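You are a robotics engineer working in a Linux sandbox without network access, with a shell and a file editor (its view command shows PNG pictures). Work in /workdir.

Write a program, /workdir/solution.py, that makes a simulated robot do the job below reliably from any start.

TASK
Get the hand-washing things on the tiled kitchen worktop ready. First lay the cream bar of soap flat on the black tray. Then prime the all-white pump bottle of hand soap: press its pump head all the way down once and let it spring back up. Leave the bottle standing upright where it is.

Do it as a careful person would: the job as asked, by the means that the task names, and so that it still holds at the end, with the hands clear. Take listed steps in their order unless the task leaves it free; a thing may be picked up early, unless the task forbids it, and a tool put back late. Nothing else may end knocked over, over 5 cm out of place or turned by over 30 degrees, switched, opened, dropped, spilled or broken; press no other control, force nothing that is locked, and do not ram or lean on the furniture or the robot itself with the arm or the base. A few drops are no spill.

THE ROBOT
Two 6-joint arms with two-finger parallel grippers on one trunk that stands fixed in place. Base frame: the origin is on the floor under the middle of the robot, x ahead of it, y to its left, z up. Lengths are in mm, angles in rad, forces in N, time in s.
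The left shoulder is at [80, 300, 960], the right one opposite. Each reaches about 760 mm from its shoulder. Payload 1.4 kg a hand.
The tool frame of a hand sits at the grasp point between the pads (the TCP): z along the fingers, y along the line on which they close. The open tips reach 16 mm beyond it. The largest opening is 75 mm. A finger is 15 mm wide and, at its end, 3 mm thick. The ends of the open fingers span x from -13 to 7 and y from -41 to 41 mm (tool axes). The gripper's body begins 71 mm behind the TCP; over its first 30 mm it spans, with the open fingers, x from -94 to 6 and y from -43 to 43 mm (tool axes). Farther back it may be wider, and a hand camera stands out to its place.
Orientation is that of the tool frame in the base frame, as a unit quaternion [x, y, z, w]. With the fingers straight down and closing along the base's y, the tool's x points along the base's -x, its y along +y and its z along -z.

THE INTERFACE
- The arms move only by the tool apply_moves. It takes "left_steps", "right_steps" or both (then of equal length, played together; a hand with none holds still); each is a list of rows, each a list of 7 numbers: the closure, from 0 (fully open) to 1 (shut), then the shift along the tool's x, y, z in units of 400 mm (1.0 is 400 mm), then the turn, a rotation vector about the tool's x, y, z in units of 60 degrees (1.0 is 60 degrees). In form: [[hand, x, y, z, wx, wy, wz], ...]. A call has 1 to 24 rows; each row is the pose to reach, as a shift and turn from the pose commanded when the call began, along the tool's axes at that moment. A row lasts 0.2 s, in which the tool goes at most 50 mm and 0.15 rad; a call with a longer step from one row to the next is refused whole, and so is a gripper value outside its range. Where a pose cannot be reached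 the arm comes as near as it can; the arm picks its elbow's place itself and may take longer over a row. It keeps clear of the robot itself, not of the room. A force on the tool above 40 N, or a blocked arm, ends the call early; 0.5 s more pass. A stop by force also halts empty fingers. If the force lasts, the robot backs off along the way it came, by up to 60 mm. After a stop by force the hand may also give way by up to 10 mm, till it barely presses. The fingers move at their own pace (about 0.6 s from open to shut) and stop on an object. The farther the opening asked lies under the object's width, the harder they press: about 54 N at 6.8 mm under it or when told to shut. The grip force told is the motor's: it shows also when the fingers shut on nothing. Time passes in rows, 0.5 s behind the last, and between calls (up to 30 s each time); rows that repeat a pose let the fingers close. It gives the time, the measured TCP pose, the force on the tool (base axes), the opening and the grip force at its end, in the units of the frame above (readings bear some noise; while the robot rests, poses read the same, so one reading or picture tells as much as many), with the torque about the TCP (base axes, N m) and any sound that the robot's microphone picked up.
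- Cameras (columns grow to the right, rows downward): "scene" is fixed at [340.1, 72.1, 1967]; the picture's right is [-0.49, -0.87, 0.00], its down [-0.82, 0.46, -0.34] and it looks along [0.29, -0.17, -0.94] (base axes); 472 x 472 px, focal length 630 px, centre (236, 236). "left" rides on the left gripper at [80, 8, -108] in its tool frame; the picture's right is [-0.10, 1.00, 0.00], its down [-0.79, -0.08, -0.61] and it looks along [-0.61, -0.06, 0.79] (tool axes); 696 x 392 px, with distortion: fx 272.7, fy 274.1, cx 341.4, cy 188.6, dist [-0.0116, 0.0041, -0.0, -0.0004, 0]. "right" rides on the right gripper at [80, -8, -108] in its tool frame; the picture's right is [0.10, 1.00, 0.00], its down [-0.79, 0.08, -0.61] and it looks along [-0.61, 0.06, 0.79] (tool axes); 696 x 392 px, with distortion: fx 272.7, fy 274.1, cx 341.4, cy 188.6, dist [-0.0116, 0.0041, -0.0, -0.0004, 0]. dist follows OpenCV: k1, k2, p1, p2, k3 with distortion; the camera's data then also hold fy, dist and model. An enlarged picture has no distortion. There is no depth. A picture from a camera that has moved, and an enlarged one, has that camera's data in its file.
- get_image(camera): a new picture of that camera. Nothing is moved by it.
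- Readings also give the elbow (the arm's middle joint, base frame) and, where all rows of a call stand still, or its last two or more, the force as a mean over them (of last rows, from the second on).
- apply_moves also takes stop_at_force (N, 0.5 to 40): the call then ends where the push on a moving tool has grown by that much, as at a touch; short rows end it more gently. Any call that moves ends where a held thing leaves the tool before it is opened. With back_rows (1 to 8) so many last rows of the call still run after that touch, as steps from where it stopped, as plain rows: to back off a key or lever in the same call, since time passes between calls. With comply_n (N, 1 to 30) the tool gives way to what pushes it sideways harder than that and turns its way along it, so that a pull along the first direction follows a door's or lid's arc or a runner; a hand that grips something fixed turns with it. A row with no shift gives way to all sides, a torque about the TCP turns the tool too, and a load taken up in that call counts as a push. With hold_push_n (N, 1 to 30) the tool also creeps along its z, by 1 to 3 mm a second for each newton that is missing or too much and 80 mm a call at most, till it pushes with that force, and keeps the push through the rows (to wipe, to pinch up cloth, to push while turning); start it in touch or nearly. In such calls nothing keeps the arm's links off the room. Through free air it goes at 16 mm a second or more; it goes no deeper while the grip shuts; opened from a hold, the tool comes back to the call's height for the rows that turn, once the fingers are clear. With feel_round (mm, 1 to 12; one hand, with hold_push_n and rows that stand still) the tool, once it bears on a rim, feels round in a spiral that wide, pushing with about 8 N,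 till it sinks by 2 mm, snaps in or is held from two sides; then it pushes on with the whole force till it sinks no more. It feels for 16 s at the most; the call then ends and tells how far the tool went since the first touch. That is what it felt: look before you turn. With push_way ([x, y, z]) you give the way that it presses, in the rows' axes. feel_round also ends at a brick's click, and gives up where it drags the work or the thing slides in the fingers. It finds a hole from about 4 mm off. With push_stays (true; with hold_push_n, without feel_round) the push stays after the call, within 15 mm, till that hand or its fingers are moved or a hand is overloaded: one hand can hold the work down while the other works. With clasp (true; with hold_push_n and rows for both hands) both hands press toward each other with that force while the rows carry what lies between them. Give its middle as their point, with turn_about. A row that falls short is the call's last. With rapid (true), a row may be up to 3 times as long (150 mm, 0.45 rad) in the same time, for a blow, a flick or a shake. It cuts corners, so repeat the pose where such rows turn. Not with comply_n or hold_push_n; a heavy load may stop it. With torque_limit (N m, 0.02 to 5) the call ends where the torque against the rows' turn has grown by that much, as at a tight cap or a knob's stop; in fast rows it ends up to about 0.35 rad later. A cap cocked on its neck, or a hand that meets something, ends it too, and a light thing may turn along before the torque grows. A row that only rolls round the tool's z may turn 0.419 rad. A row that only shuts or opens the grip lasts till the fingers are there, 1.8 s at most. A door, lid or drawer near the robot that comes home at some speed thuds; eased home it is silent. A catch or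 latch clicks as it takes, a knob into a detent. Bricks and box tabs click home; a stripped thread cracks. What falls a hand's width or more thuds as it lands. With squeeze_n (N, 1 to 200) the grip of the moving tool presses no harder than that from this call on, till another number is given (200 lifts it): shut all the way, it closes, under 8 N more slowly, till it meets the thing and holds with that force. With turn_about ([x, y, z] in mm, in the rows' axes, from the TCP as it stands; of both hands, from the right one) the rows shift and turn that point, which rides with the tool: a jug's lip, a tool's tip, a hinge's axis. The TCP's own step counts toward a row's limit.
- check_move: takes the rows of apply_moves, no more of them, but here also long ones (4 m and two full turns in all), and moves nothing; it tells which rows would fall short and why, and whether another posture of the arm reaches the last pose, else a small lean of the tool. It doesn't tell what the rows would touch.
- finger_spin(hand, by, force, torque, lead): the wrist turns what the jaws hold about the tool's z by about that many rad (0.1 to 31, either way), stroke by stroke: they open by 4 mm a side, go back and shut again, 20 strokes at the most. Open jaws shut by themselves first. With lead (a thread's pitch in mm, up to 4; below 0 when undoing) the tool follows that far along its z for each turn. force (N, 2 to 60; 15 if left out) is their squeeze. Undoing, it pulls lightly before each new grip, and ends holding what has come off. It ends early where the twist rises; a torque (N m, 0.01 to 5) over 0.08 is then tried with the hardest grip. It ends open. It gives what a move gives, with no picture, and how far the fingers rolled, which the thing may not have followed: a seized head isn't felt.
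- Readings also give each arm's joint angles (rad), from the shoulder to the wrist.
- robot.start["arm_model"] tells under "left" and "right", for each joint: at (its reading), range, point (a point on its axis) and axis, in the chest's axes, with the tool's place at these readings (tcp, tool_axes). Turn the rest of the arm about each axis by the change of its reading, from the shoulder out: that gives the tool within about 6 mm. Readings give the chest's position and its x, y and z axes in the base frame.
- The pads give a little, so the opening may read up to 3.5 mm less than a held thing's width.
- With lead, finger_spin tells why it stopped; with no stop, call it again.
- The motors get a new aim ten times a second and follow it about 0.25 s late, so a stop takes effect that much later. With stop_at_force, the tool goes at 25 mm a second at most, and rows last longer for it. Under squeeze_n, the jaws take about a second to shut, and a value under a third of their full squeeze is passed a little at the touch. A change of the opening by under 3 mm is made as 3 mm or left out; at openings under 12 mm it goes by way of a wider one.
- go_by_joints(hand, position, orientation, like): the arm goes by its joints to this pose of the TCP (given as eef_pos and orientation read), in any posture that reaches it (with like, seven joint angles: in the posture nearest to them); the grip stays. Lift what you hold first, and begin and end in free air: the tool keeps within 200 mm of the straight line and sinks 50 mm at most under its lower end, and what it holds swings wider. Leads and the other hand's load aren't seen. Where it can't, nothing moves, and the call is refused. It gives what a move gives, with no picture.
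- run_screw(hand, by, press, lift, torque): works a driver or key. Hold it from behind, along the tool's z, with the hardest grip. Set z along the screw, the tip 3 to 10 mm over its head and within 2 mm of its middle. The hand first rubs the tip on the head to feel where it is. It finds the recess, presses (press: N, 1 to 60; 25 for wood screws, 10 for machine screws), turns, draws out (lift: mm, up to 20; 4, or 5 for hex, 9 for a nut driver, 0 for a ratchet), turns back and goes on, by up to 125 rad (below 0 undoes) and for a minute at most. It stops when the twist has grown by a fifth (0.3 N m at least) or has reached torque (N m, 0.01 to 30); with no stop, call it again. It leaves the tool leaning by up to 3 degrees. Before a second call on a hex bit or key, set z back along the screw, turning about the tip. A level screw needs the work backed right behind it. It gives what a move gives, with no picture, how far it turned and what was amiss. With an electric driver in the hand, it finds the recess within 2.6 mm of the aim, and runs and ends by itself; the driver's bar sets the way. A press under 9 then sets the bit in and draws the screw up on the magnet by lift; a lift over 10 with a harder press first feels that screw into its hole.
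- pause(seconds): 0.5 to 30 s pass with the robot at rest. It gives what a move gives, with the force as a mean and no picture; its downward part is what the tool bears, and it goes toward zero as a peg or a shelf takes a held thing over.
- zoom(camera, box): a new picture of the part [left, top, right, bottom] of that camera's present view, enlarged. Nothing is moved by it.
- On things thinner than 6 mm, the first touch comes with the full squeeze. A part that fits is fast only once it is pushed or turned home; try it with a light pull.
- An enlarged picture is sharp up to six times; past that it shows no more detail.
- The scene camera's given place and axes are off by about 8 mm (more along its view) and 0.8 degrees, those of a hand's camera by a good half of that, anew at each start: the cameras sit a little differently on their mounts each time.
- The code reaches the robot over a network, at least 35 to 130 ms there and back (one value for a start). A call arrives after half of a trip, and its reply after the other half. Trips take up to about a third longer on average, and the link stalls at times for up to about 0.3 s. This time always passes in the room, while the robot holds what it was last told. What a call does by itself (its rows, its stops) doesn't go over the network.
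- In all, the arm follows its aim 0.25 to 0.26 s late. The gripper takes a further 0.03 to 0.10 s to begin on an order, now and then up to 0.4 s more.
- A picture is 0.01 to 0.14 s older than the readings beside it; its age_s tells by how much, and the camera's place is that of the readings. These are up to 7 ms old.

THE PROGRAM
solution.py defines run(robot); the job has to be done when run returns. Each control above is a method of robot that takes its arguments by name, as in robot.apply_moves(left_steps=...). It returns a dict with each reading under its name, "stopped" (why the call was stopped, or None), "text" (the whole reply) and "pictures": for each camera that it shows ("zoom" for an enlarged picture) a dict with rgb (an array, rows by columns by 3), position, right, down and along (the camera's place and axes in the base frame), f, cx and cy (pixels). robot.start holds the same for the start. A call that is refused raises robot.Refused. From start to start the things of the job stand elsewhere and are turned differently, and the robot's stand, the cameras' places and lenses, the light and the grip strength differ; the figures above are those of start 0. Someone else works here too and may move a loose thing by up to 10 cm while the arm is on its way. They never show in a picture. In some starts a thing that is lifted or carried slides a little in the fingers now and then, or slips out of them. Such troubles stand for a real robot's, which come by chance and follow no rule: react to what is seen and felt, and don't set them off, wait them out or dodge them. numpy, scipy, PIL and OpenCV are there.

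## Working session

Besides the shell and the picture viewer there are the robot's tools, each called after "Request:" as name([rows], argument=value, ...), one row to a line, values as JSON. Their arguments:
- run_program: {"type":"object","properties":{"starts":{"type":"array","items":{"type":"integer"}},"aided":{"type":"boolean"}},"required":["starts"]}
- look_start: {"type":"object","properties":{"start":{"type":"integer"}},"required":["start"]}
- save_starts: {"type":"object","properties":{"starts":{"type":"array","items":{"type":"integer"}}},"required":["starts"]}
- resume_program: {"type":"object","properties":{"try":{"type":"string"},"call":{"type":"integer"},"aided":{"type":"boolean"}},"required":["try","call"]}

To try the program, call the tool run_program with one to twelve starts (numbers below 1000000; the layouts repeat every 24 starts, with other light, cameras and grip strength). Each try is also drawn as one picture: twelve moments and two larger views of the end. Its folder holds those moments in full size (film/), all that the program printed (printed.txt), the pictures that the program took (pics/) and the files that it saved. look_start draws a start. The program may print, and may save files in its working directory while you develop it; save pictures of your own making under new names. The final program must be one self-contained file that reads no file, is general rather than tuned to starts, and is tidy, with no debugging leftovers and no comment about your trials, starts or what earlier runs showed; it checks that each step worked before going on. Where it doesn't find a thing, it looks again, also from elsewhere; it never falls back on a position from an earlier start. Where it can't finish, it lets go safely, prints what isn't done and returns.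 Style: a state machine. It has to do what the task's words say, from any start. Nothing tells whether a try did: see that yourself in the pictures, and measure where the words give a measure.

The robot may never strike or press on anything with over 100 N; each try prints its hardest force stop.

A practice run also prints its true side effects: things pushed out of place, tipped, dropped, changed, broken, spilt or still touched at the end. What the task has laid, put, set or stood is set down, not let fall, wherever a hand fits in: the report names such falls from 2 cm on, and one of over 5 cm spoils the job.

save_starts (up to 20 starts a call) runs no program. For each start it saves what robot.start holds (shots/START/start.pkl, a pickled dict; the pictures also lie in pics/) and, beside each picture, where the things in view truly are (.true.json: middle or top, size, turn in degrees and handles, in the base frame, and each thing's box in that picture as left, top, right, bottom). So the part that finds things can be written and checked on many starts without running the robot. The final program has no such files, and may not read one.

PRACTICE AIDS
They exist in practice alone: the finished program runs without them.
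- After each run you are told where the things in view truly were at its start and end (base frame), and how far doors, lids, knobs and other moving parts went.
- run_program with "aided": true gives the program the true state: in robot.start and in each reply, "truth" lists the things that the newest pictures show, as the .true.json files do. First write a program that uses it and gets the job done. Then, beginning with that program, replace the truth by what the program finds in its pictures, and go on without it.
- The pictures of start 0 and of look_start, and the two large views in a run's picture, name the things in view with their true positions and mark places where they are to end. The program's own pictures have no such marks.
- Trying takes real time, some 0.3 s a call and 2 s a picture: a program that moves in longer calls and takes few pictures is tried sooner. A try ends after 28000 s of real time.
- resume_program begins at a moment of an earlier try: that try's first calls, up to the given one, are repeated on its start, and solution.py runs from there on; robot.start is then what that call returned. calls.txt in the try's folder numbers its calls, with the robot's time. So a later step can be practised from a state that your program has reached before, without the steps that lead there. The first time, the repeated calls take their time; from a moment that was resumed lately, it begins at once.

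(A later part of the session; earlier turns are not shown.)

```bash
cd /workdir && wc -l parts/*.py main.py && ls tools && cat build.sh && cat dev.py | head -80
```

```text
   213 parts/p1_base.py
   327 parts/p2_vision.py
   127 parts/p3_tiles.py
   239 parts/p4_arm.py
   404 parts/p5_plan.py
   472 parts/p6_job.py
  1782 main.py
  3564 total
a_.py
after.py
blk.py
blk2.py
cal.py
data.py
e1.py
e_.py
ed.py
exp_press.py
far9.py
ffit.py
fitjoint.py
fric.py
ftest.py
lag.npy
lag2.py
lagfit.py
lay.py
layouts.pkl
lg.py
mont.py
off.py
ov.py
plantest.py
presstest.py
pumpset.pkl
pumpset.py
pumptest.py
pumpview.py
pushfit.py
pushset.pkl
pushtest.py
puttest.py
pv.py
reach.py
regtest.py
sag.py
soap.npy
soapcand.py
soapfit.pkl
soapfit.py
soapneg.py
soapset.pkl
soapset.py
soaptest.py
sol_dev.py
sp.py
summ.py
t1.py
vtest.py
cd /workdir && cat parts/p*.py > main.py
"""Development wrapper: runs main.py, logs every call and state to files."""
import sys,pickle,time,traceback
import numpy as np
import main
np.set_printoptions(precision=1,suppress=True,linewidth=220)
LOG=[]; P6=np.array([1,1,1,1/main.DEG,1/main.DEG,1/main.DEG]); D=np.array([1,1,1/main.DEG])
def say(*a):
    with open('trace.txt','a') as f: print(*a,file=f)
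class Spy:
    def __init__(s,r): s._r=r; s.start=r.start; s.Refused=r.Refused; s.n=0; s.truth={t['name']:t for t in r.start.get('truth') or []}; s.last=r.start
    def __getattr__(s,k):
        f=getattr(s._r,k)
        def g(**kw):
            r=f(**kw); s.n+=1; s.last=r
            for t in r.get('truth') or []: s.truth[t['name']]=t
            LOG.append(('call',k,kw,r))
            if r.get('stopped'): say('   STOP',s.n,r['stopped'][:110])
            snd=[f'{x}:{r[x]}' for x in r if 'sound' in x or 'hear' in x or 'short' in x]
            if snd: say('   ',s.n,snd)
            return r
        return g
def wrap(cls,name,after):
    f=getattr(cls,name)
    def g(s,*a,**k):
        r=f(s,*a,**k); after(s,r,*a,**k); return r
    g.__name__=name; setattr(cls,name,g)
def tr(spy,n):
    t=spy.truth.get(n); return None if t is None else np.r_[t['centre'],t.get('yaw',0),t.get('tilt',0)]
def install(spy):
    A=main.Arm; J=main.Job
    f0=A.send
    def send(s,aims,**o):
        q0,a0=s.q.copy(),s.aim.copy(); r=f0(s,aims,**o); LOG.append(('send',s.hand,q0,a0,aims,s.q.copy(),r)); return r
    A.send=send
    f1=A.look
    def look(s,tiles):
        p0=s.pose(); t=time.time(); v,ok=f1(s,tiles); LOG.append(('look',s.hand,s.q.copy(),ok,v.p,v.R,spy.n,s.pose()))
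        say('   look',spy.n,s.hand,ok,'pose',s.pose()*P6,'moved',(s.pose()-p0)*P6,'%.1fs'%(time.time()-t)); return v,ok
    A.look=look
    f2=A.picture
    def picture(s):
        v=f2(s); LOG.append(('pic',s.hand,s.q.copy(),v.p,v.R,spy.n,s.pose())); return v
    A.picture=picture
    f3=A.settle
    def settle(s,pose,*a,**k):
        e0=(s.pose()-pose)[:3]; n=spy.n; r=f3(s,pose,*a,**k); say('   settle',spy.n,e0,'->',(s.pose()-pose)*P6,spy.n-n); return r
    A.settle=settle
    wrap(A,'grip',lambda s,r,c,**k: say('   grip',spy.n,s.hand,round(c,2),s.opening))
    for name in STATES:
        def mk(name):
            f=getattr(J,name)
            def g(s):
                t=time.time(); say('>',name,spy.n,s.arm.hand if s.arm else '',(s.hold if name=='pick' else ''),*([np.reshape(s.goal,(-1,6))*P6] if name in('pick','push','put') else [s.goal*P6] if name=='press' else []))
                if s.layout: LOG.append(('state',name,spy.n,main.copy.deepcopy(s.layout),s.goal))
                try: r=f(s)
                except (main.Trouble,spy.Refused) as e: say('  TROUBLE',e); raise
                if name=='survey':
                    L=s.layout; say('   soap',L.soap*D,'tray',L.tray*D,'bottle',L.bottle*D,'| true',tr(spy,'bar of soap'),tr(spy,'lacquer tray'),tr(spy,'hand soap bottle'),'%.0fs'%(time.time()-t))
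                return r
            g.__name__=name; setattr(J,name,g)
        if hasattr(J,name): mk(name)
STATES=['prepare','survey','choose','push','drag','pick','carry','put','press','touch','aim','calibrate','recover','search','give_up']
def run(robot,fn=None):
    spy=Spy(robot); install(spy); LOG.append(('start',robot.start))
    main.say=say
    def note(*a):
        say('   ',spy.n,*[(x*P6 if len(x)==6 else x*D if a[0]!='pump' else x) if isinstance(x,np.ndarray) else round(float(x),2) if isinstance(x,(float,np.floating)) else x for x in a])
    main.note=note
    try: (fn or main.run)(spy)
    except Exception: say(traceback.format_exc()); print(traceback.format_exc()[-400:])
    finally: pickle.dump(LOG,open('log.pkl','wb'))
```

```bash
cd /workdir && cat parts/p6*.py
```

```text
# ---------------------------------------------------------------- looking from above

class Overhead:
    """The fixed camera over the worktop."""

    def __init__(self, robot):
        self.robot = robot
        self.correction = np.zeros(3)
        self.given = View(robot.start['pictures']['scene'])

    def corrected(self, picture):
        view = View(picture)
        return view.moved(view.p + self.correction, view.R)

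    def whole(self):
        return self.corrected(self.robot.get_image(camera='scene')['pictures']['scene'])

    def around(self, point, reach):
        """An enlarged view of all within this reach of the point."""
        half = reach * self.given.scale(point)
        middle = np.clip(self.given.project(point - self.correction), half, self.given.size - half)
        box = np.r_[middle - half, middle + half].tolist()
        return self.corrected(self.robot.zoom(camera='scene', box=box)['pictures']['zoom'])

    def sweep(self, shift=0.0):
        """Enlarged views that together cover the worktop before the robot."""
        return [self.around(np.array([x + shift, y + shift, TOP]), 160) for x in (620, 820) for y in (-270, -30, 210)]

    def closer(self, view, point, reach, balls=NO_BALLS):
        """The best view of a point that this view shows: an enlarged one, if it is from this camera."""
        return self.around(point, reach).behind(balls) if np.allclose(view.R, self.given.R) else view

    def find_distance(self):
        """Correct the camera's place along its view by the size at which it sees the tray."""
        place = self.find_tray([self.whole()])
        _, height, _ = fit_tray(self.around(np.r_[place[:2], TOP], 200), place, rise=15)
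        self.correction = self.given.R[:, 2] * (height - TOP) / -self.given.R[2, 2]

    def find_tray(self, views):
        for view in views:
            place, _, merit = max((fit_tray(view, guess) for _, guess in tray_places(view)), key=lambda fit: fit[2])
            if merit > 0.4:
                return place
        raise NotInSight('the tray is not in sight')

    def find_bottle(self, views, tray, balls):
        for view in views:
            for _, guess in bottle_places(view, tray)[:3]:
                place, merit = fit_bottle(self.closer(view, np.r_[guess[:2], TOP + 90], 90, balls), guess)
                if merit > 0.5:
                    return place
        raise NotInSight('no upright bottle is in sight')

    def find_things(self, others=(), balls=NO_BALLS):
        """The tray's and the bottle's places, from above, where these balls hide a part, or in other views."""
        views = [self.whole().behind(balls), *others]
        tray = self.find_tray(views)
        return tray, self.find_bottle(views, tray, balls)

    def confirms(self, layout, balls):
        """Whether the tray and the bottle are still in their places, as far as they can be seen."""
        view = self.around(np.r_[layout.tray[:2], TOP + 40], 190).behind(balls)
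        tray, _, merit = fit_tray(view, layout.tray)
        note('watch', tray - layout.tray, merit, share_in_sight(view, TRAY_SHAPE, layout.tray, TOP))
        if merit < 0.4 or shift(tray, layout.tray) > 4:
            return False
        share = share_in_sight(view, BOTTLE_SHAPE, layout.bottle, TRAY_FLOOR)
        bottle, merit = fit_bottle(view, layout.bottle)
        note('     ', bottle - layout.bottle, merit, share)
        return share < 0.25 or merit > 0.4 and shift(bottle, layout.bottle, 0) < 4

    def find_soap(self, layout, tiles, views, guesses=()):
        """The soap's place and the height of what it lies on, or None."""
        def base(place):
            return TRAY_FLOOR if layout.off_tray(place) < 0 else TOP

        def possible(place, view):
            lies = layout.off_tray(place) < 10 or tiles.room(place[None])[0] > 0
            return lies and layout.off_bottle(place) > 20 and view.scale(np.r_[place[:2], TOP]) > 0.8

        bottle = np.array([[*layout.bottle[:2], TRAY_FLOOR + z, 34] for z in range(20, 161, 20)])
        found = [(score, place, view) for view in views for score, place in soap_places(view) if possible(place, view)]
        found = sorted(found, key=lambda f: -f[0])[:6] + [(0, guess, views[0].behind(bottle)) for guess in guesses]
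        fits = [(*fit_soap(view, place, base(place)), view) for _, place, view in found]
        for place, merit, view in sorted(fits, key=lambda fit: -fit[1])[:2]:
            if merit > 0.2:
                view = self.closer(view, np.r_[place[:2], TOP + 12], 80, bottle)
                place, merit = fit_soap(view, place, base(place), shift=3)
                share = share_in_sight(view, SOAP_SHAPE, place, base(place))
                note('found', place, merit, share)
                if merit > 0.42 + 0.2 * (1 - share) and share > 0.4 and possible(place, view):
                    return place, base(place)
        return None


class Pump:
    """The middle of the pump head's top, as the pictures from a hand tell it ever better."""

    def __init__(self, bottle):
        self.head, self.doubt = np.r_[bottle[:2], HEAD], np.diag([5.0, 5.0, 12.0]) ** 2
        self.yaw, self.contact = bottle[2], None

    def direction(self, view):
        seen, merit = fit_pump(view, self.head, self.yaw)
        note('pump', seen - self.head, merit)
        if merit < 0.33:
            raise Trouble('the pump head is not where it was')
        return (seen - view.p) / np.linalg.norm(seen - view.p)

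    def sight(self, view):
        """Draw the estimate toward the line of sight; a wide miss puts the earlier sightings in doubt."""
        ray = self.direction(view)
        across = np.eye(3) - np.outer(ray, ray)
        miss = across @ (view.p - self.head)
        doubt = self.doubt + (2 + max(np.linalg.norm(miss) - 4, 0) ** 2) * np.eye(3)
        self.doubt = np.linalg.inv(np.linalg.inv(doubt) + across)
        self.head = self.head + self.doubt @ miss

    def under_fingers(self, arm):
        """Where the head lies under the fingers that rest on it, in the tool frame."""
        p, R = arm.calibration.frame(arm.q)
        ray = self.direction(arm.picture()) @ R
        self.contact = arm.camera_place + ray * (UNDERSIDE - arm.camera_place[0]) / min(ray[0], -0.1)
        self.head = p + R @ self.contact + UP
        return self.contact


# ---------------------------------------------------------------- the job

MOST_STEPS = 120
MOST_TROUBLES = 12


def note(*a):
    pass


def shift(place, former, radius=100):
    """How far a thing has moved, counting its turn at this radius."""
    return np.linalg.norm(place[:2] - former[:2]) + radius * abs(half_turns(place[2] - former[2]))


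class Job:
    """The state machine: each state is a method that gives the next state."""

    def __init__(self, robot):
        self.robot = robot
        self.arms = [Arm(robot, 'left'), Arm(robot, 'right')]
        self.overhead = Overhead(robot)
        self.tiles = self.layout = self.handiness = self.doubted = None
        self.arm = self.hold = self.pump = self.goal = self.trouble = None
        self.side_views = []
        self.soap_laid = self.pressed = self.primed = False

    def run(self):
        state, steps, troubles = self.prepare, 0, 0
        while state is not None:
            steps += 1
            if steps > MOST_STEPS or troubles > MOST_TROUBLES:
                state = self.give_up
            try:
                state = state()
            except (Trouble, self.robot.Refused) as trouble:
                print(f'{state.__name__}: {trouble}')
                self.trouble, troubles = trouble, troubles + 1
                state = None if state == self.give_up else self.recover
        if not self.soap_laid:
            print('Not done: the soap is not known to lie flat on the tray.')
        if not self.primed:
            print('Not done: the pump is not known to be primed.')

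    # States

    def prepare(self):
        """Take both hands out of the overhead camera's view, and size up the cameras."""
        rows = [[0, 0, 0, -rise / 400, 0, 0, 0] for rise in (20, 40, 60, 80)]
        self.robot.apply_moves(left_steps=rows, right_steps=rows)
        for arm in self.arms:
            arm.go_home()
            arm.find_fingers()
        self.overhead.find_distance()
        return self.survey

    def survey(self):
        """Find the tray, the bottle and the soap, and see what is left to do."""
        overhead, former, others, self.side_views = self.overhead, self.layout, self.side_views, []
        layout, found = Layout(*overhead.find_things(others)), None
        if former and shift(layout.tray, former.tray) < 4:
            view = overhead.around(np.r_[former.soap[:2], TOP], 130)
            found = overhead.find_soap(layout, self.tiles, [view], [former.soap])
        if found is None:
            views = overhead.sweep()
            self.tiles = Tiles(views)
            found = (overhead.find_soap(layout, self.tiles, views)
                     or overhead.find_soap(layout, self.tiles, overhead.sweep(50))
                     or overhead.find_soap(layout, self.tiles, others))
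        if found is None:
            self.soap_laid = False
            raise NotInSight('the soap is not in sight')
        layout.soap, layout.soap_base = found
        self.layout = layout
        self.soap_laid = layout.off_tray(soap_outline(layout.soap)).max() < -TRAY_WALL + 2
        if not all(arm.calibration.frames for arm in self.arms):
            return self.calibrate
        if not self.soap_laid:
            return self.choose
        return None if self.pressed else self.aim

    def search(self):
        """Look over the worktop with the hands' cameras, from before its edge."""
        self.tiles = Tiles(self.overhead.sweep())
        for arm in self.arms:
            self.arm = arm
            for pose in plan_lookouts(arm):
                arm.move(pose)
                view, located = arm.look(self.tiles)
                self.side_views += [view] * located
            self.retire()
        return self.survey

    def calibrate(self):
        """Before the arms come near anything, find where their hands truly are."""
        for arm in self.arms:
            if arm.calibration.frames:
                continue
            self.arm, poses = arm, plan_survey(arm, self.layout, self.tiles)
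            while len(poses) and len(arm.calibration.frames) < 2:
                self.travel(find_route(arm, self.layout, poses[0]))
                located = arm.look(self.tiles)[1]
                poses = poses[np.abs(poses[:, 3] - poses[0, 3]) > (22 if located else 8) * DEG]
            self.retire()
        if not any(arm.calibration.frames for arm in self.arms):
            raise Trouble("the hands' cameras do not know the tiles again")
        self.arms = [arm for arm in self.arms if arm.calibration.frames]
        return self.survey

    def choose(self):
        """Take the soap to the tray if an arm can; else hand it on, or first push it within reach."""
        layout = self.layout
        self.handiness = Handiness(self.arms, layout, self.tiles)
        grasps = [(cost, pose, arm, hold) for arm in self.arms for hold in HOLDS
                  for pose, cost in [plan_grasp(arm, layout, hold)] if pose is not None]
        plans = [(cost + self.plan_delivery(arm, hold)[2], pose, arm, hold) for cost, pose, arm, hold in grasps]
        cost, *plan = min(plans, key=lambda plan: plan[0], default=[np.inf])
        if np.isfinite(cost):
            self.goal, self.arm, self.hold = plan
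            return self.pick
        plans = [(*plan_push(arm, layout, self.handiness), arm) for arm in self.arms]
        first, last, cost, arm = min(plans, key=lambda plan: plan[2])
        if not np.isfinite(cost):
            raise Trouble('the soap is out of reach')
        self.goal, self.arm = (first, last), arm
        return self.push

    def push(self):
        """Slide the soap over the tiles with the fingertips."""
        arm, (first, last) = self.arm, self.goal
        arm.grip(1)
        self.approach(raised(first, 30))
        self.sight_soap()
        arm.move(first, stride=10)
        arm.settle(first)
        arm.move(last, stride=6)
        back = last + (first - last) * min(1, 10 / np.linalg.norm(first - last))
        arm.move(back, raised(back, 35), stride=12)
        self.retire()
        return self.survey

    def pick(self):
        """Take the soap across its width."""
        arm = self.arm
        arm.grip(0)
        self.approach(drawn_back(self.goal, 50))
        self.sight_soap()
        arm.move(drawn_back(self.goal, 12), self.goal, stride=10)
        arm.settle(self.goal)
        arm.grip(1)
        self.check_hold()
        return self.carry

    def carry(self):
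        """Lift the soap just clear of the tray's rim, and bring it over the place for it."""
        arm = self.arm
        lifted = self.lift()
        self.watch()
        self.goal, place, cost = self.plan_delivery(arm, self.hold)
        if not np.isfinite(cost):
            raise Trouble('there is no place for the soap within reach')
        above = np.r_[self.goal[:2], lifted[2], self.goal[3:]]
        self.travel(find_route(arm, self.layout, above, self.hold), stride=15)
        self.layout.soap = place
        arm.look(self.tiles)
        return self.put

    def put(self):
        """Lower the soap until it rests, and let go."""
        arm, near = self.arm, raised(self.goal, 16)
        self.check_hold()
        arm.move(near, stride=8)
        arm.settle(near)
        self.watch()
        self.check_hold()
        arm.move(raised(self.goal, -13), stride=5)
        note('put', arm.pose() - self.goal)
        arm.let_go()
        arm.move(drawn_back(arm.pose(), 50), stride=10)
        self.retire()
        return self.survey

    def aim(self):
        """Bring the fingers over the pump head, guided by the hand's camera."""
        self.pump = Pump(self.layout.bottle)
        pose, _, arm = min(((*plan_press(arm, self.layout, self.pump.head), arm) for arm in self.arms),
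                           key=lambda plan: plan[1])
        if pose is None:
            raise Trouble('the pump is out of reach')
        self.arm, self.goal = arm, pose - np.r_[self.pump.head, 0, 0, 0]
        arm.grip(1 - PRESS_OPENING / OPENING)
        self.approach(self.over_pump(110, 22))
        for back, height in (65, 22), (0, 18):
            arm.move(self.over_pump(back, height), stride=12)
            arm.settle(self.over_pump(back, height), 3)
            self.pump.sight(arm.picture())
        return self.touch

    def touch(self):
        """Rest the fingers lightly on the pump head, and see that they cover it."""
        arm = self.arm
        for _ in range(3):
            resting = arm.readings(self.over_pump(0, 0))
            arm.move(self.over_pump(0, 6), stride=5)
            arm.follow([resting + arm.kinematics.give(resting, -TOUCH_FORCE)], 8)
            note('touch', arm.pose() - self.over_pump(0, 0), (arm.q[2] - Kinematics.STRAIGHT) / DEG)
            if arm.pose()[2] < self.over_pump(0, -14)[2]:
                raise Trouble('the fingers have missed the pump head')
            wanted = TIP - self.goal[:3] @ tool_frame(self.goal)[1]
            contact = self.pump.under_fingers(arm)
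            note('contact', np.round(contact, 1).tolist(), np.round(wanted, 1).tolist())
            if abs(contact[1]) < 3 and wanted[2] - 14 < contact[2] < min(wanted[2] + 8, TIP[2]):
                return self.press
            arm.move(self.over_pump(0, 10), stride=8)
            arm.settle(self.over_pump(0, 10))
        raise Trouble('the fingers do not come to lie on the pump head')

    def press(self):
        """Press the pump home and let it rise again, in one smooth stroke that is never repeated."""
        arm, touch, contact = self.arm, self.arm.pose(), self.pump.contact
        forces = np.interp(range(1, 25), [0, 9, 13, 24], [0, 1, 1, 0])
        forces = TOUCH_FORCE + forces * (press_force(arm, arm.q, contact) - TOUCH_FORCE)
        sunk = arm.readings(raised(touch, -np.minimum(forces - TOUCH_FORCE, PUMP_STROKE - 1)))
        stopped = arm.send(sunk + arm.kinematics.give(sunk, -forces, contact))
        self.pressed = True
        note('pressed', arm.pose() - touch, forces.max(), stopped)
        if stopped:
            arm.note(self.robot.pause(seconds=1))
        drift = self.pump.under_fingers(arm) - contact
        note('drift', np.round(drift, 1).tolist())
        if abs(arm.pose()[2] - touch[2]) > PUMP_STROKE / 2 or abs(drift[1]) > PUMP_RADIUS:
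            raise Trouble('the pump head has not brought the fingers back up')
        self.primed = True
        arm.rise(raised(touch, 22))
        arm.move(raised(drawn_back(touch, 110), 40), stride=15)
        self.retire()
        return self.survey

    def recover(self):
        """Step back and go on carrying if the soap is still held; else take the hand away and look anew."""
        arm = self.arm
        if arm is not None and arm.holds_soap():
            lifted = self.lift()
            back = np.clip(lifted[0] - FRONT - 30, 0, 60)
            arm.move(withdrawn(arm, lifted, arm.kinematics.distance(lifted) - back), stride=12)
            return self.carry
        self.clear_away()
        return self.search if isinstance(self.trouble, NotInSight) and arm is None else self.survey

    def give_up(self):
        """Set down what is held, and take the hand away."""
        arm = self.arm
        if arm is not None and arm.holds_soap():
            pose = arm.pose()
            arm.move(raised(pose, TOP + self.hold.height - 5 - pose[2]), stride=5)
        self.clear_away()

    # Steps that several states share

    def plan_delivery(self, arm, hold):
        """Where this arm puts the soap: on the tray, or else on the tiles for the other arm."""
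        if arm in self.handiness.placers:
            pose, place, cost = plan_put_on_tray(arm, self.layout, hold)
            if pose is not None:
                return pose, place, cost
        pose, place, cost = plan_put_on_tiles(arm, self.layout, hold, self.handiness)
        return pose, place, cost + 100

    def watch(self):
        """Look past the arm whether someone has moved the tray or the bottle."""
        layout, balls = self.layout, self.arm.balls()
        if self.overhead.confirms(layout, balls):
            return
        tray, bottle = self.overhead.find_things(balls=balls)
        if max(shift(tray, layout.tray), shift(bottle, layout.bottle, 0)) > 4:
            layout.tray, layout.bottle = tray, bottle
            raise Trouble('the tray or the bottle has been moved')

    def travel(self, route, stride=30):
        """Go along the route, and watch before each stretch that leads toward the bottle."""
        arm = self.arm
        poses = line([arm.pose(), *route], 16)
        way = np.cumsum(np.linalg.norm(np.diff([arm.pose(), *poses], axis=0)[:, :3], axis=1))
        gaps = self.layout.clearance(arm, poses, hand_balls(arm.opening), LOW_THINGS)
        risky = (gaps < 100) & (np.diff(gaps, prepend=gaps[0]) < 0)
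        first, watched = 0, -np.inf
        for k in np.flatnonzero(risky):
            if way[k] > watched + 80:
                if k > first:
                    arm.move(*poses[first:k], stride=stride)
                self.watch()
                first, watched = k, way[k]
        arm.move(*poses[first:], stride=stride)

    def approach(self, pose):
        self.travel(find_route(self.arm, self.layout, pose))
        self.arm.settle(pose, 3)
        self.watch()

    def lift(self):
        """Raise the held soap just above the tray's rim; gives that pose."""
        arm = self.arm
        lifted = raised(arm.pose(), TRAY_RIM + self.hold.height + 15 - arm.pose()[2])
        arm.rise(lifted)
        arm.settle(lifted, 4)
        self.check_hold()
        return lifted

    def retire(self):
        arm = self.arm
        arm.move(*([arm.home] if arm.pose()[0] < FRONT - 50 else find_route(arm, self.layout, arm.home)))
        arm.go_home()
        self.arm = None

    def clear_away(self):
        """Free the hand from whatever it grips or lies on, and retire it."""
        arm = self.arm
        if arm is not None:
            arm.note(self.robot.pause(seconds=1))
            arm.let_go()
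            arm.rise(raised(arm.pose(), 25))
            self.retire()

    def sight_soap(self):
        """Fix the hand's place by the tiles, and look past the arm whether the soap is still there."""
        layout = self.layout
        self.arm.look(self.tiles)
        view = self.overhead.around(np.r_[layout.soap[:2], TOP + 12], 80).behind(self.arm.balls())
        share = share_in_sight(view, SOAP_SHAPE, layout.soap, layout.soap_base)
        place, merit = fit_soap(view, layout.soap, layout.soap_base, shift=3)
        note('soap', place - layout.soap, merit, share)

    def over_pump(self, back, height):
        """The pose for pressing, drawn back along the fingers and raised."""
        return raised(drawn_back(self.goal + np.r_[self.pump.head, 0, 0, 0], back), height)

    def check_hold(self):
        if not self.arm.holds_soap():
            raise Trouble(f'the {self.arm.hand} hand does not hold the soap')


def run(robot):
    Job(robot).run()
```

```bash
cd /workdir && cat parts/p5*.py
```

```text
# ---------------------------------------------------------------- keeping clear

def both(a, b):
    """Signed distance from a solid bounded by two distances that stand square to each other."""
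    return np.hypot(np.maximum(a, 0), np.maximum(b, 0)) + np.minimum(np.maximum(a, b), 0)


@dataclass
class Layout:
    """Where the things are, each as (x, y, yaw), and the height of what the soap lies on."""
    tray: np.ndarray
    bottle: np.ndarray
    soap: np.ndarray = None
    soap_base: float = TOP

    def off_tray(self, points):
        return outside(local(self.tray, points), TRAY_HALF, TRAY_CORNER)

    def off_bottle(self, points):
        return outside(local(self.bottle, points), BOTTLE_HALF, 7)

    def gap(self, points, touching=()):
        """How far these points are from all things but those named, less a margin for each."""
        z = points[..., 2]
        tray, axis = self.off_tray(points), np.linalg.norm(points[..., :2] - self.bottle[:2], axis=-1)
        gaps = {'top': both(FRONT - 20 - points[..., 0], z - TOP) - 1,
                'floor': both(tray, z - TRAY_FLOOR) - 1,
                'rim': both(np.abs(tray + 3) - 3, z - TRAY_RIM) - 2,
                'bottle': both(self.off_bottle(points), z - TRAY_FLOOR - BOTTLE_HEIGHT - 10) - 10,
                'pump': both(axis - SPOUT - 4, np.abs(z - HEAD + 15) - 15) - 8}
        if self.soap is not None:
            gaps['soap'] = both(outside(local(self.soap, points), SOAP_HALF - 9, 1),
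                                np.abs(z - self.soap_base - SOAP_HEIGHT / 2) - 3) - 9 - 4
        return np.min([gap for name, gap in gaps.items() if name not in touching], 0)

    def clearance(self, arm, poses, balls, touching=()):
        """The least gap of the hand and the forearm in each of these poses."""
        p, R, joints, _ = arm.kinematics.chain(arm.joints(poses))
        shares = np.linspace(0.4, 1, 4)[:, None]
        forearm = joints[..., 2:3, :] * (1 - shares) + joints[..., 3:4, :] * shares
        centres = np.concatenate([p[..., None, :] + balls[:, :3] @ transposed(R), forearm], -2) + arm.base_offset()
        return (self.gap(centres, touching) - np.r_[balls[:, 3], np.full(4, FOREARM_RADIUS)]).min(-1)


def soap_outline(places):
    corners = outline(SOAP_HALF, SOAP_CORNER, steps=3)
    return placed(np.asarray(places)[..., None, :], np.r_[corners, (corners[2::3] + np.roll(corners[::3], -1, 0)) / 2])


def strain(arm, poses):
    """A cost for poses near the end of the arm's reach; infinite beyond it."""
    slack = arm.kinematics.slack(arm.joints(poses))
    return np.where(slack > 0.04, 14 * np.maximum(0.24 - slack, 0), np.inf)


def cheapest(costs, further, batch=100):
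    """The index and total of the least cost, with further(indices) added to it; or (None, inf)."""
    order = np.argsort(costs)[:np.isfinite(costs).sum()]
    best, least = None, np.inf
    for first in range(0, len(order), batch):
        indices = order[first:first + batch]
        if costs[indices[0]] >= least:
            break
        totals = costs[indices] + further(indices)
        if totals.min() < least:
            best, least = indices[totals.argmin()], totals.min()
    return best, least


def crowding(clearance, wanted):
    return np.where(clearance >= 0, 3 * np.maximum(1 - clearance / wanted, 0), np.inf)


LOW_THINGS = ['top', 'floor', 'rim', 'soap']
SWINGS = np.radians([0, -4, 4])
DISTANCES = np.arange(780, 399, -20)


def withdrawn(arm, poses, distance, swing=0.0):
    """The poses drawn in toward the shoulder to at most this distance, and swung round it."""
    bearing = arm.kinematics.bearing(poses) + swing
    points = np.minimum(arm.kinematics.distance(poses), distance)[..., None] * level(bearing)
    return poses_at(points + arm.kinematics.base * [1, 1, 0] + poses[..., :3] * UP,
                    poses[..., 3] + swing, poses[..., 4], poses[..., 5])


def way_out(arm, layout, poses, balls):
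    """The gap to the bottle in the best lane by which the hand can be drawn in from each of these poses."""
    lanes = withdrawn(arm, poses[:, None, None], DISTANCES, SWINGS[:, None])
    return layout.clearance(arm, lanes, balls, LOW_THINGS).min(-1).max(-1)


def find_route(arm, layout, goal, hold=None):
    """Poses that lead the hand to the goal round the bottle; with the soap, low and over the worktop."""
    start, balls = arm.pose(), hand_balls(arm.opening) if hold is None else hold.balls(arm.opening)
    distance, rise, first, last = combinations(DISTANCES, [0] if hold else [0, 25, 60, 120], SWINGS, SWINGS)
    legs = [withdrawn(arm, raised(end, rise), limit, swing) for end, limit, swing in
            ((start, np.inf, first), (start, distance, first), (goal, distance, last), (goal, np.inf, last))]
    routes = np.stack(np.broadcast_arrays(start, *legs, goal), 1)
    least_gap = min(layout.clearance(arm, np.array([start, goal]), balls, LOW_THINGS).min(), 0) - 1

    def further(k):
        poses = np.array([line(route, 14) for route in routes[k]])
        apart = np.min([np.linalg.norm(poses[..., :3] - end[:3], axis=-1) for end in (start, goal)], 0)
        beside = layout.clearance(arm, poses, balls, LOW_THINGS)
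        gaps = beside if hold else layout.clearance(arm, poses, balls)
        costs = np.maximum(np.minimum(0.5 * apart, 15 if hold else 30) - gaps, 0).max(1)
        if hold:
            costs += np.clip(np.minimum(FRONT - poses[..., 0], layout.off_tray(poses) + 10), 0, 30).max(1)
        stretched = (arm.kinematics.slack(arm.joints(poses)) < 0) & (apart > 20)
        return np.where((beside < least_gap).any(1), np.inf, costs + 30 * stretched.any(1))

    best, _ = cheapest(np.linalg.norm(np.diff(routes[..., :3], axis=1), axis=-1).sum(1) / 100, further, 40)
    if best is None:
        raise Trouble(f'there is no way for the {arm.hand} arm')
    return routes[best, 1:]


# ---------------------------------------------------------------- planning the moves

def plan_lookouts(arm):
    """Poses before the worktop's edge from which the hand's camera looks over it."""
    base = arm.kinematics.base
    bearings = np.sign(base[1]) * np.radians([5, -20, -45])
    return poses_at(np.r_[base[:2], TOP + 130] + [[390], [400], [440]] * level(bearings), bearings, 20 * DEG)


def plan_survey(arm, layout, tiles):
    """Poses well clear of everything from which the hand's camera sees many tiles, the best first."""
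    bearing, distance, tilt = combinations(np.arange(-45, 46, 5) * DEG, np.arange(500, 621, 20), np.radians([25, 35]))
    tips = arm.kinematics.base * [1, 1, 0] + distance[:, None] * level(bearing) + (TOP + 75) * UP
    poses = poses_at(tips, bearing, tilt)
    poses = poses[(strain(arm, poses) == 0) & (layout.clearance(arm, poses, hand_balls(OPENING)) > 45)]
    points = tiles.points[::12, ::12].reshape(-1, 3)
    points = points[tiles.room(points) > 15]
    counts = []
    for p, R in zip(*tool_frame(poses)):
        view = arm.first_view.moved(p + R @ arm.camera_place, R @ arm.first_view.R)
        counts.append(tiles.in_sight(view, points).sum())
    return poses[np.argsort(counts)[::-1]]


@dataclass
class Hold:
    """How the soap is held: the fingers' tilt, and their tips' place along it and above its underside."""
    tilt: float
    along: float
    cost: float
    height: float = 5.0

    def poses(self, places, base, skew=0.0, lean=0.0):
        """The poses that hold the soap at these places; their yaw points away from the arm."""
        tips = placed(places, np.array([self.along, 0, self.height])) + np.multiply.outer(base, UP)
        return poses_at(tips, places[..., 2] + skew, self.tilt + lean)

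    def balls(self, opening):
        """The hand with the soap in it."""
        soap = np.transpose(combinations([-25, 0, 25], [-12, 12], [12])) - [self.along, 0, self.height]
        return np.r_[hand_balls(opening), np.c_[soap @ attitude(0, self.tilt) + TIP, np.full(6, 13)]]


HOLDS = [Hold(36 * DEG, -3, 0), Hold(28 * DEG, -3, 0), Hold(42 * DEG, -4, 0.5), Hold(20 * DEG, -2, 1),
         Hold(46 * DEG, -8, 2), Hold(48 * DEG, -14, 4), Hold(49 * DEG, -19, 7)]


def drawn_back(poses, distance):
    """The poses drawn back along the fingers."""
    back = -distance * tool_frame(poses)[1][..., 2]
    return poses + np.concatenate([back, 0 * back], -1)


def plan_grasp(arm, layout, hold):
    """The pose in which this arm takes the soap with this hold, and its cost."""
    bearing = arm.kinematics.bearing(layout.soap)
    skew, rise = combinations(np.radians([0, -6, 6, -12, 12]), [0, 3, 6, 10, 14])
    place = np.r_[layout.soap[:2], bearing + half_turns(layout.soap[2] - bearing)]
    poses = hold.poses(np.tile(place, (len(skew), 1)), layout.soap_base + rise, skew)
    balls = hand_balls(OPENING)

    def further(k):
        gaps = [layout.clearance(arm, drawn_back(poses[k], back), balls, ['soap']) for back in (0, 20, 50)]
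        lane = way_out(arm, layout, raised(poses[k], 30), hold.balls(OPENING))
        return crowding(np.min(gaps, 0), 1) + crowding(lane, 8)

    costs = hold.cost + (skew / (7 * DEG)) ** 2 + rise + strain(arm, poses)
    on_rim = np.ptp(np.sign(layout.off_tray(soap_outline(place)) + 3)) > 0
    best, cost = cheapest(np.where(on_rim | (rise <= 3), costs, np.inf), further)
    return (None if best is None else poses[best]), cost


def plan_put(arm, layout, hold, places, base, costs):
    """The best of these places to lay the held soap down at: the pose, the place and the cost."""
    options = [(0, 0), (0, 3), (4, 0), (4, 4), (7, 5), (9, 9)]
    lean, rise = np.repeat(options, len(places), 0).T
    places, costs = np.tile(places, (len(options), 1)), np.tile(costs, len(options))
    poses = hold.poses(places, base + rise, lean=lean * DEG)
    opening = 2 * SOAP_HALF[1] + LEEWAY - 1

    def further(k):
        gaps = [layout.clearance(arm, moved, hand_balls(opening), ['soap', 'floor'])
                for moved in (poses[k], raised(poses[k], 30), drawn_back(poses[k], 50))]
        costs = crowding(np.min(gaps, 0), 3)
        free = np.isfinite(costs)
        costs[free] += crowding(way_out(arm, layout, raised(poses[k][free], 30), hold.balls(opening)), 8)
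        return costs

    best, cost = cheapest(costs + 0.7 * lean + 0.5 * rise + strain(arm, raised(poses, 10)), further)
    return (None, None, cost) if best is None else (poses[best], places[best], cost)


def places_before(arm, points, turns):
    """Soap places at these points, turned by each of these angles from the arm's bearing."""
    yaws = arm.kinematics.bearing(points)[:, None] + turns
    return np.c_[np.repeat(points[:, :2], len(turns), 0), yaws.ravel()]


def plan_put_on_tray(arm, layout, hold):
    points = placed(layout.tray, np.transpose(combinations(np.arange(-117, 118, 6), np.arange(-66, 67, 4), [0])))
    places = places_before(arm, points[arm.kinematics.distance(points) < 750], np.arange(-40, 41, 10) * DEG)
    edges = soap_outline(places)
    inside = -layout.off_tray(edges).max(-1, initial=-np.inf) - TRAY_WALL
    apart = layout.off_bottle(edges).min(-1, initial=np.inf)
    costs = np.maximum(20 - inside, 0) ** 2 / 25 + np.maximum(40 - apart, 0) ** 2 / 130
    costs += np.linalg.norm(places[:, :2] - layout.soap[:2], axis=1) / 200
    usable = (inside > 2) & (apart > 6)
    return plan_put(arm, layout, hold, places[usable], TRAY_FLOOR, costs[usable])


class Handiness:
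    """Judges how well the soap lies for being taken: in mm beyond an easy reach, so less is better."""
    TURNS = np.arange(0, 91, 5) * DEG

    def __init__(self, arms, layout, tiles):
        self.arms, self.layout, self.tiles = arms, layout, tiles
        tray_costs = [min(hold.cost + plan_put_on_tray(arm, layout, hold)[2] for hold in HOLDS[2::2]) for arm in arms]
        if not np.isfinite(min(tray_costs)):
            raise Trouble('no place on the tray is within reach')
        self.placers = [arm for arm, cost in zip(arms, tray_costs) if cost <= min(tray_costs) + 6]
        kinematics, distances = arms[0].kinematics, np.arange(350, 760, 2.0)
        turns, distance = np.meshgrid(self.TURNS, distances, indexing='ij')
        places = np.dstack([kinematics.base[0] + distance, kinematics.base[1] + 0 * distance, turns])
        slack = kinematics.slack(kinematics.inverse(*tool_frame(HOLDS[4].poses(places, TOP))))
        self.reach = np.where(slack > 0.1, distance, distances[0]).max(1)

    def overreach(self, arm, places):
        """A bad turn counts no more than the one push that mends it, and less while the soap is far off."""
        beyond = arm.kinematics.distance(places) - self.reach[0]
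        turned = np.abs(half_turns(places[..., 2] - arm.kinematics.bearing(places)))
        lost = self.reach[0] - np.interp(turned, self.TURNS, self.reach)
        return np.minimum(beyond + lost, np.maximum(beyond, 0) + (25 + lost / 10) * np.clip(1 - beyond / 70, 0, 1))

    def hindrance(self, arm, places):
        """How much the tray is in the way of the hand, which lies low on the arm's side of the soap."""
        hand = places - 110 * level(arm.kinematics.bearing(places))
        return np.clip(70 - self.layout.off_tray(hand), 0, 60) * np.clip(self.overreach(arm, places) / 80, 0.2, 1)

    def room(self, places):
        """How far the soap lies from the tray and from the ends of the tiles."""
        edges = soap_outline(places)
        return np.minimum(self.tiles.room(edges), self.layout.off_tray(edges)).min(-1)

    def __call__(self, places, arms):
        costs = [np.maximum(self.overreach(arm, places), -35) + self.hindrance(arm, places)
                 + 12 * (arm not in self.placers) for arm in arms]
        beside_tray = self.layout.off_tray(soap_outline(places)).min(-1)
        return np.min(costs, 0) + np.maximum(25 - beside_tray, 0)


def plan_put_on_tiles(arm, layout, hold, handiness):
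    """A place on the tiles from which an arm that reaches the tray can take the soap."""
    points = np.transpose(combinations(np.arange(FRONT + 30, 700, 10), np.arange(-330, 330, 10), [0]))
    places = places_before(arm, points, np.arange(-60, 61, 10) * DEG)
    room = handiness.room(places)
    places, room = places[room > 8], room[room > 8]
    costs = (handiness(places, handiness.placers) + 35) / 5 + np.maximum(25 - room, 0) / 5
    return plan_put(arm, layout, hold, places, TOP, costs + np.linalg.norm(places[:, :2] - layout.soap[:2], axis=1) / 200)


PUSH_STEP = 3.0
GYRATION = 45.0  # the lever of the friction under the sliding soap
PUSHES = np.array([  # the shut fingers' swing from the arm's bearing, tilt, roll and height, and a cost
    [0, 32, 0, 10, 0], [0, 42, 0, 10, 0], [0, 49, 0, 10, 1], [0, 56, 45, 10, 3], [0, 62, 65, 10, 5],
    [0, 70, 90, 14, 7], [-14, 72, 90, 16, 7], [-22, 67, 81, 16, 7]]) * [DEG, DEG, DEG, 1, 1]


def footprint(poses):
    """The shut fingers as discs at the soap's height: centres and radii."""
    p, R = tool_frame(poses)
    balls = hand_balls(0)[np.r_[0:6, 8, len(FINGER_BALLS) + np.r_[0:6, 8]]]
    centres = p[..., None, :] + balls[:, :3] @ transposed(R)
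    over = np.maximum(np.abs(centres[..., 2] - TOP - SOAP_HEIGHT / 2) - 3, 0)
    square = (balls[:, 3] + 9) ** 2 - over ** 2
    return centres[..., :2], np.where(square > 0, np.sqrt(np.abs(square)) - 9, -1000)


def slide(soap, centres, radii, ways, friction, steps):
    """The soap's places, step by step, while discs push it slowly along these ways."""
    places, n = np.tile(soap, (len(ways), 1)), np.arange(len(ways))
    course = []
    for step in range(1, steps + 1):
        uv = local(places[:, None], centres + step * PUSH_STEP * ways[:, None])
        depths = radii - outside(uv, SOAP_HALF, SOAP_CORNER)
        deepest = depths.argmax(1)
        uv, depth = uv[n, deepest], np.maximum(depths[n, deepest], 0)
        core = np.clip(uv, SOAP_CORNER - SOAP_HALF, SOAP_HALF - SOAP_CORNER)
        normal = (core - uv) / (np.linalg.norm(core - uv, axis=1, keepdims=True) + 1e-9)
        tangent = normal[:, ::-1] * [-1, 1]
        lever = (core - SOAP_CORNER * normal)[:, ::-1] * [-1, 1] / GYRATION
        way = local(places * [0, 0, 1], ways)
        stuck = way - lever * ((lever * way).sum(1) / (1 + (lever ** 2).sum(1)))[:, None]
        slant = (stuck * tangent).sum(1) / np.maximum((stuck * normal).sum(1), 1e-6)
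        force = normal + np.clip(slant, -friction, friction)[:, None] * tangent
        twist = (lever * force).sum(1)
        amount = depth / np.maximum(1 + twist * (lever * normal).sum(1), 0.3)
        places = places + amount[:, None] * np.c_[local(places * [0, 0, -1], force), twist / GYRATION]
        course.append(places)
    return np.stack(course, 1)


def push_starts(arm, soap):
    """Poses from which the fingers can push the soap: the poses, the ways they push and their costs."""
    kinds = np.unique(np.r_[PUSHES, PUSHES * [-1, 1, -1, 1, 1]], axis=0)
    angle, aside, kind = combinations(np.arange(0, 360, 10) * DEG, np.arange(-42, 43, 3.0), range(len(kinds)))
    swing, tilt, roll, height, costs = kinds[kind].T
    ways = level(angle)
    tips = np.r_[soap[:2], TOP] + aside[:, None] * level(angle + np.pi / 2) + height[:, None] * UP
    poses = poses_at(tips, arm.kinematics.bearing(soap) + swing, tilt, roll)
    centres, radii = footprint(poses)
    backs = np.arange(90, -20, -2.0)
    touches = np.array([(outside(local(soap, centres - back * ways[:, None, :2]), SOAP_HALF, SOAP_CORNER)
                         - radii).min(1) < 9 for back in backs])
    poses[:, :3] -= (backs[touches.argmax(0)] + 2)[:, None] * ways
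    usable = np.flatnonzero(touches.any(0) & np.isfinite(strain(arm, raised(poses, 15))))
    usable = np.random.default_rng(0).permutation(usable)[:2500]
    return poses[usable], ways[usable], costs[usable]


def plan_push(arm, layout, handiness):
    """The push that leaves the soap handiest, whatever the friction: first pose, last pose and cost."""
    steps, soap = 36, layout.soap
    poses, ways, costs = push_starts(arm, soap)
    if not len(poses):
        return None, None, np.inf
    lengths = PUSH_STEP * np.arange(1, steps + 1)
    ends = poses[:, None] + lengths[:, None] * np.c_[ways, 0 * ways][:, None]
    costs = (costs[:, None] + 0.06 * lengths + np.maximum.accumulate(strain(arm, raised(ends, 15)), 1)) / 2
    centres, radii = footprint(poses)
    least_room = min(handiness.room(soap) - 1, 10)
    trials = [(0.15, 3), (0.15, -3), (0.45, 3), (0.45, -3)]
    for friction, miss in trials:
        course = slide(soap, centres + miss * ways[:, None, 1::-1] * [-1, 1], radii, ways[:, :2], friction, steps)
        cramped = np.maximum.accumulate(np.maximum(least_room - handiness.room(course), 0), 1)
        idle = np.maximum(18 - np.linalg.norm((course - soap) * [1, 1, 40], axis=-1), 0)
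        costs = costs + (handiness(course, handiness.arms) + 10 * cramped + 3 * idle) / len(trials)

    def further(k):
        first, last, balls = poses[k // steps], ends.reshape(-1, 6)[k], hand_balls(0)
        way = first + np.multiply.outer(np.linspace(0, 1, 7), last - first)
        low = np.minimum(layout.clearance(arm, first, balls, ['bottle']),
                         layout.clearance(arm, way, balls, ['bottle', 'soap']).min(0))
        costs = crowding(low, 3) + 3 * crowding(layout.clearance(arm, way, balls, LOW_THINGS).min(0) + 5, 12)
        free = np.isfinite(costs)
        for end in first[free], last[free]:
            costs[free] += crowding(way_out(arm, layout, raised(end, 30), balls), 8)
        return costs

    best, cost = cheapest(costs.ravel(), further)
    return (None, None, cost) if best is None else (poses[best // steps], ends.reshape(-1, 6)[best], cost)


def press_force(arm, q, contact):
    """The force to press with: as much as any pump needs, as far as the soft wrist can give it.

    A wrist that stays 0.45 rad from its aim counts as blocked; it goes near that only where force is scarce.
    """
    per_newton = np.abs(arm.kinematics.give(q, 1.0, contact)[..., 3])
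    return np.minimum(PRESS_FORCE, np.interp(per_newton, [0.016, 0.025], [0.40, 0.44]) / per_newton)


def plan_press(arm, layout, head):
    """The pose with the fingers lying flat across the pump head, and its cost.

    The nearer the wrist is to the pump, the harder the hand can press; so the fingers reach
    well past the head, and come from the side if the arm is long enough for that.
    """
    swing, tilt, beyond = combinations(np.arange(-55, 56, 5), np.arange(88, 97, 2), np.arange(0, 39, 2))
    contact = np.c_[np.full(len(tilt), UNDERSIDE), 0 * tilt, TIP[2] - beyond]
    heading = arm.kinematics.bearing(head) + swing * DEG
    poses = poses_at(head + apply(attitude(heading, tilt * DEG), TIP - contact), heading, tilt * DEG)
    poses = raised(poses, PUMP_RADIUS * np.abs(tilt - 90) * DEG)
    weak = (PRESS_FORCE - press_force(arm, arm.joints(poses), contact)) ** 2 / 7
    costs = weak + (swing / 50) ** 2 + ((tilt - 88) / 6) ** 2 + ((beyond - 30) / 16) ** 2
    costs += strain(arm, raised(poses, 8))
    balls = hand_balls(PRESS_OPENING)

    def further(k):
        stops = raised(poses[k], -PUMP_STROKE), raised(drawn_back(poses[k], 110), 15)
        gaps = [layout.clearance(arm, stop, balls, ['pump']) for stop in stops]
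        return crowding(np.min(gaps, 0), 15) + strain(arm, stops[1])

    best, cost = cheapest(costs, further)
    return (None if best is None else poses[best]), cost
```

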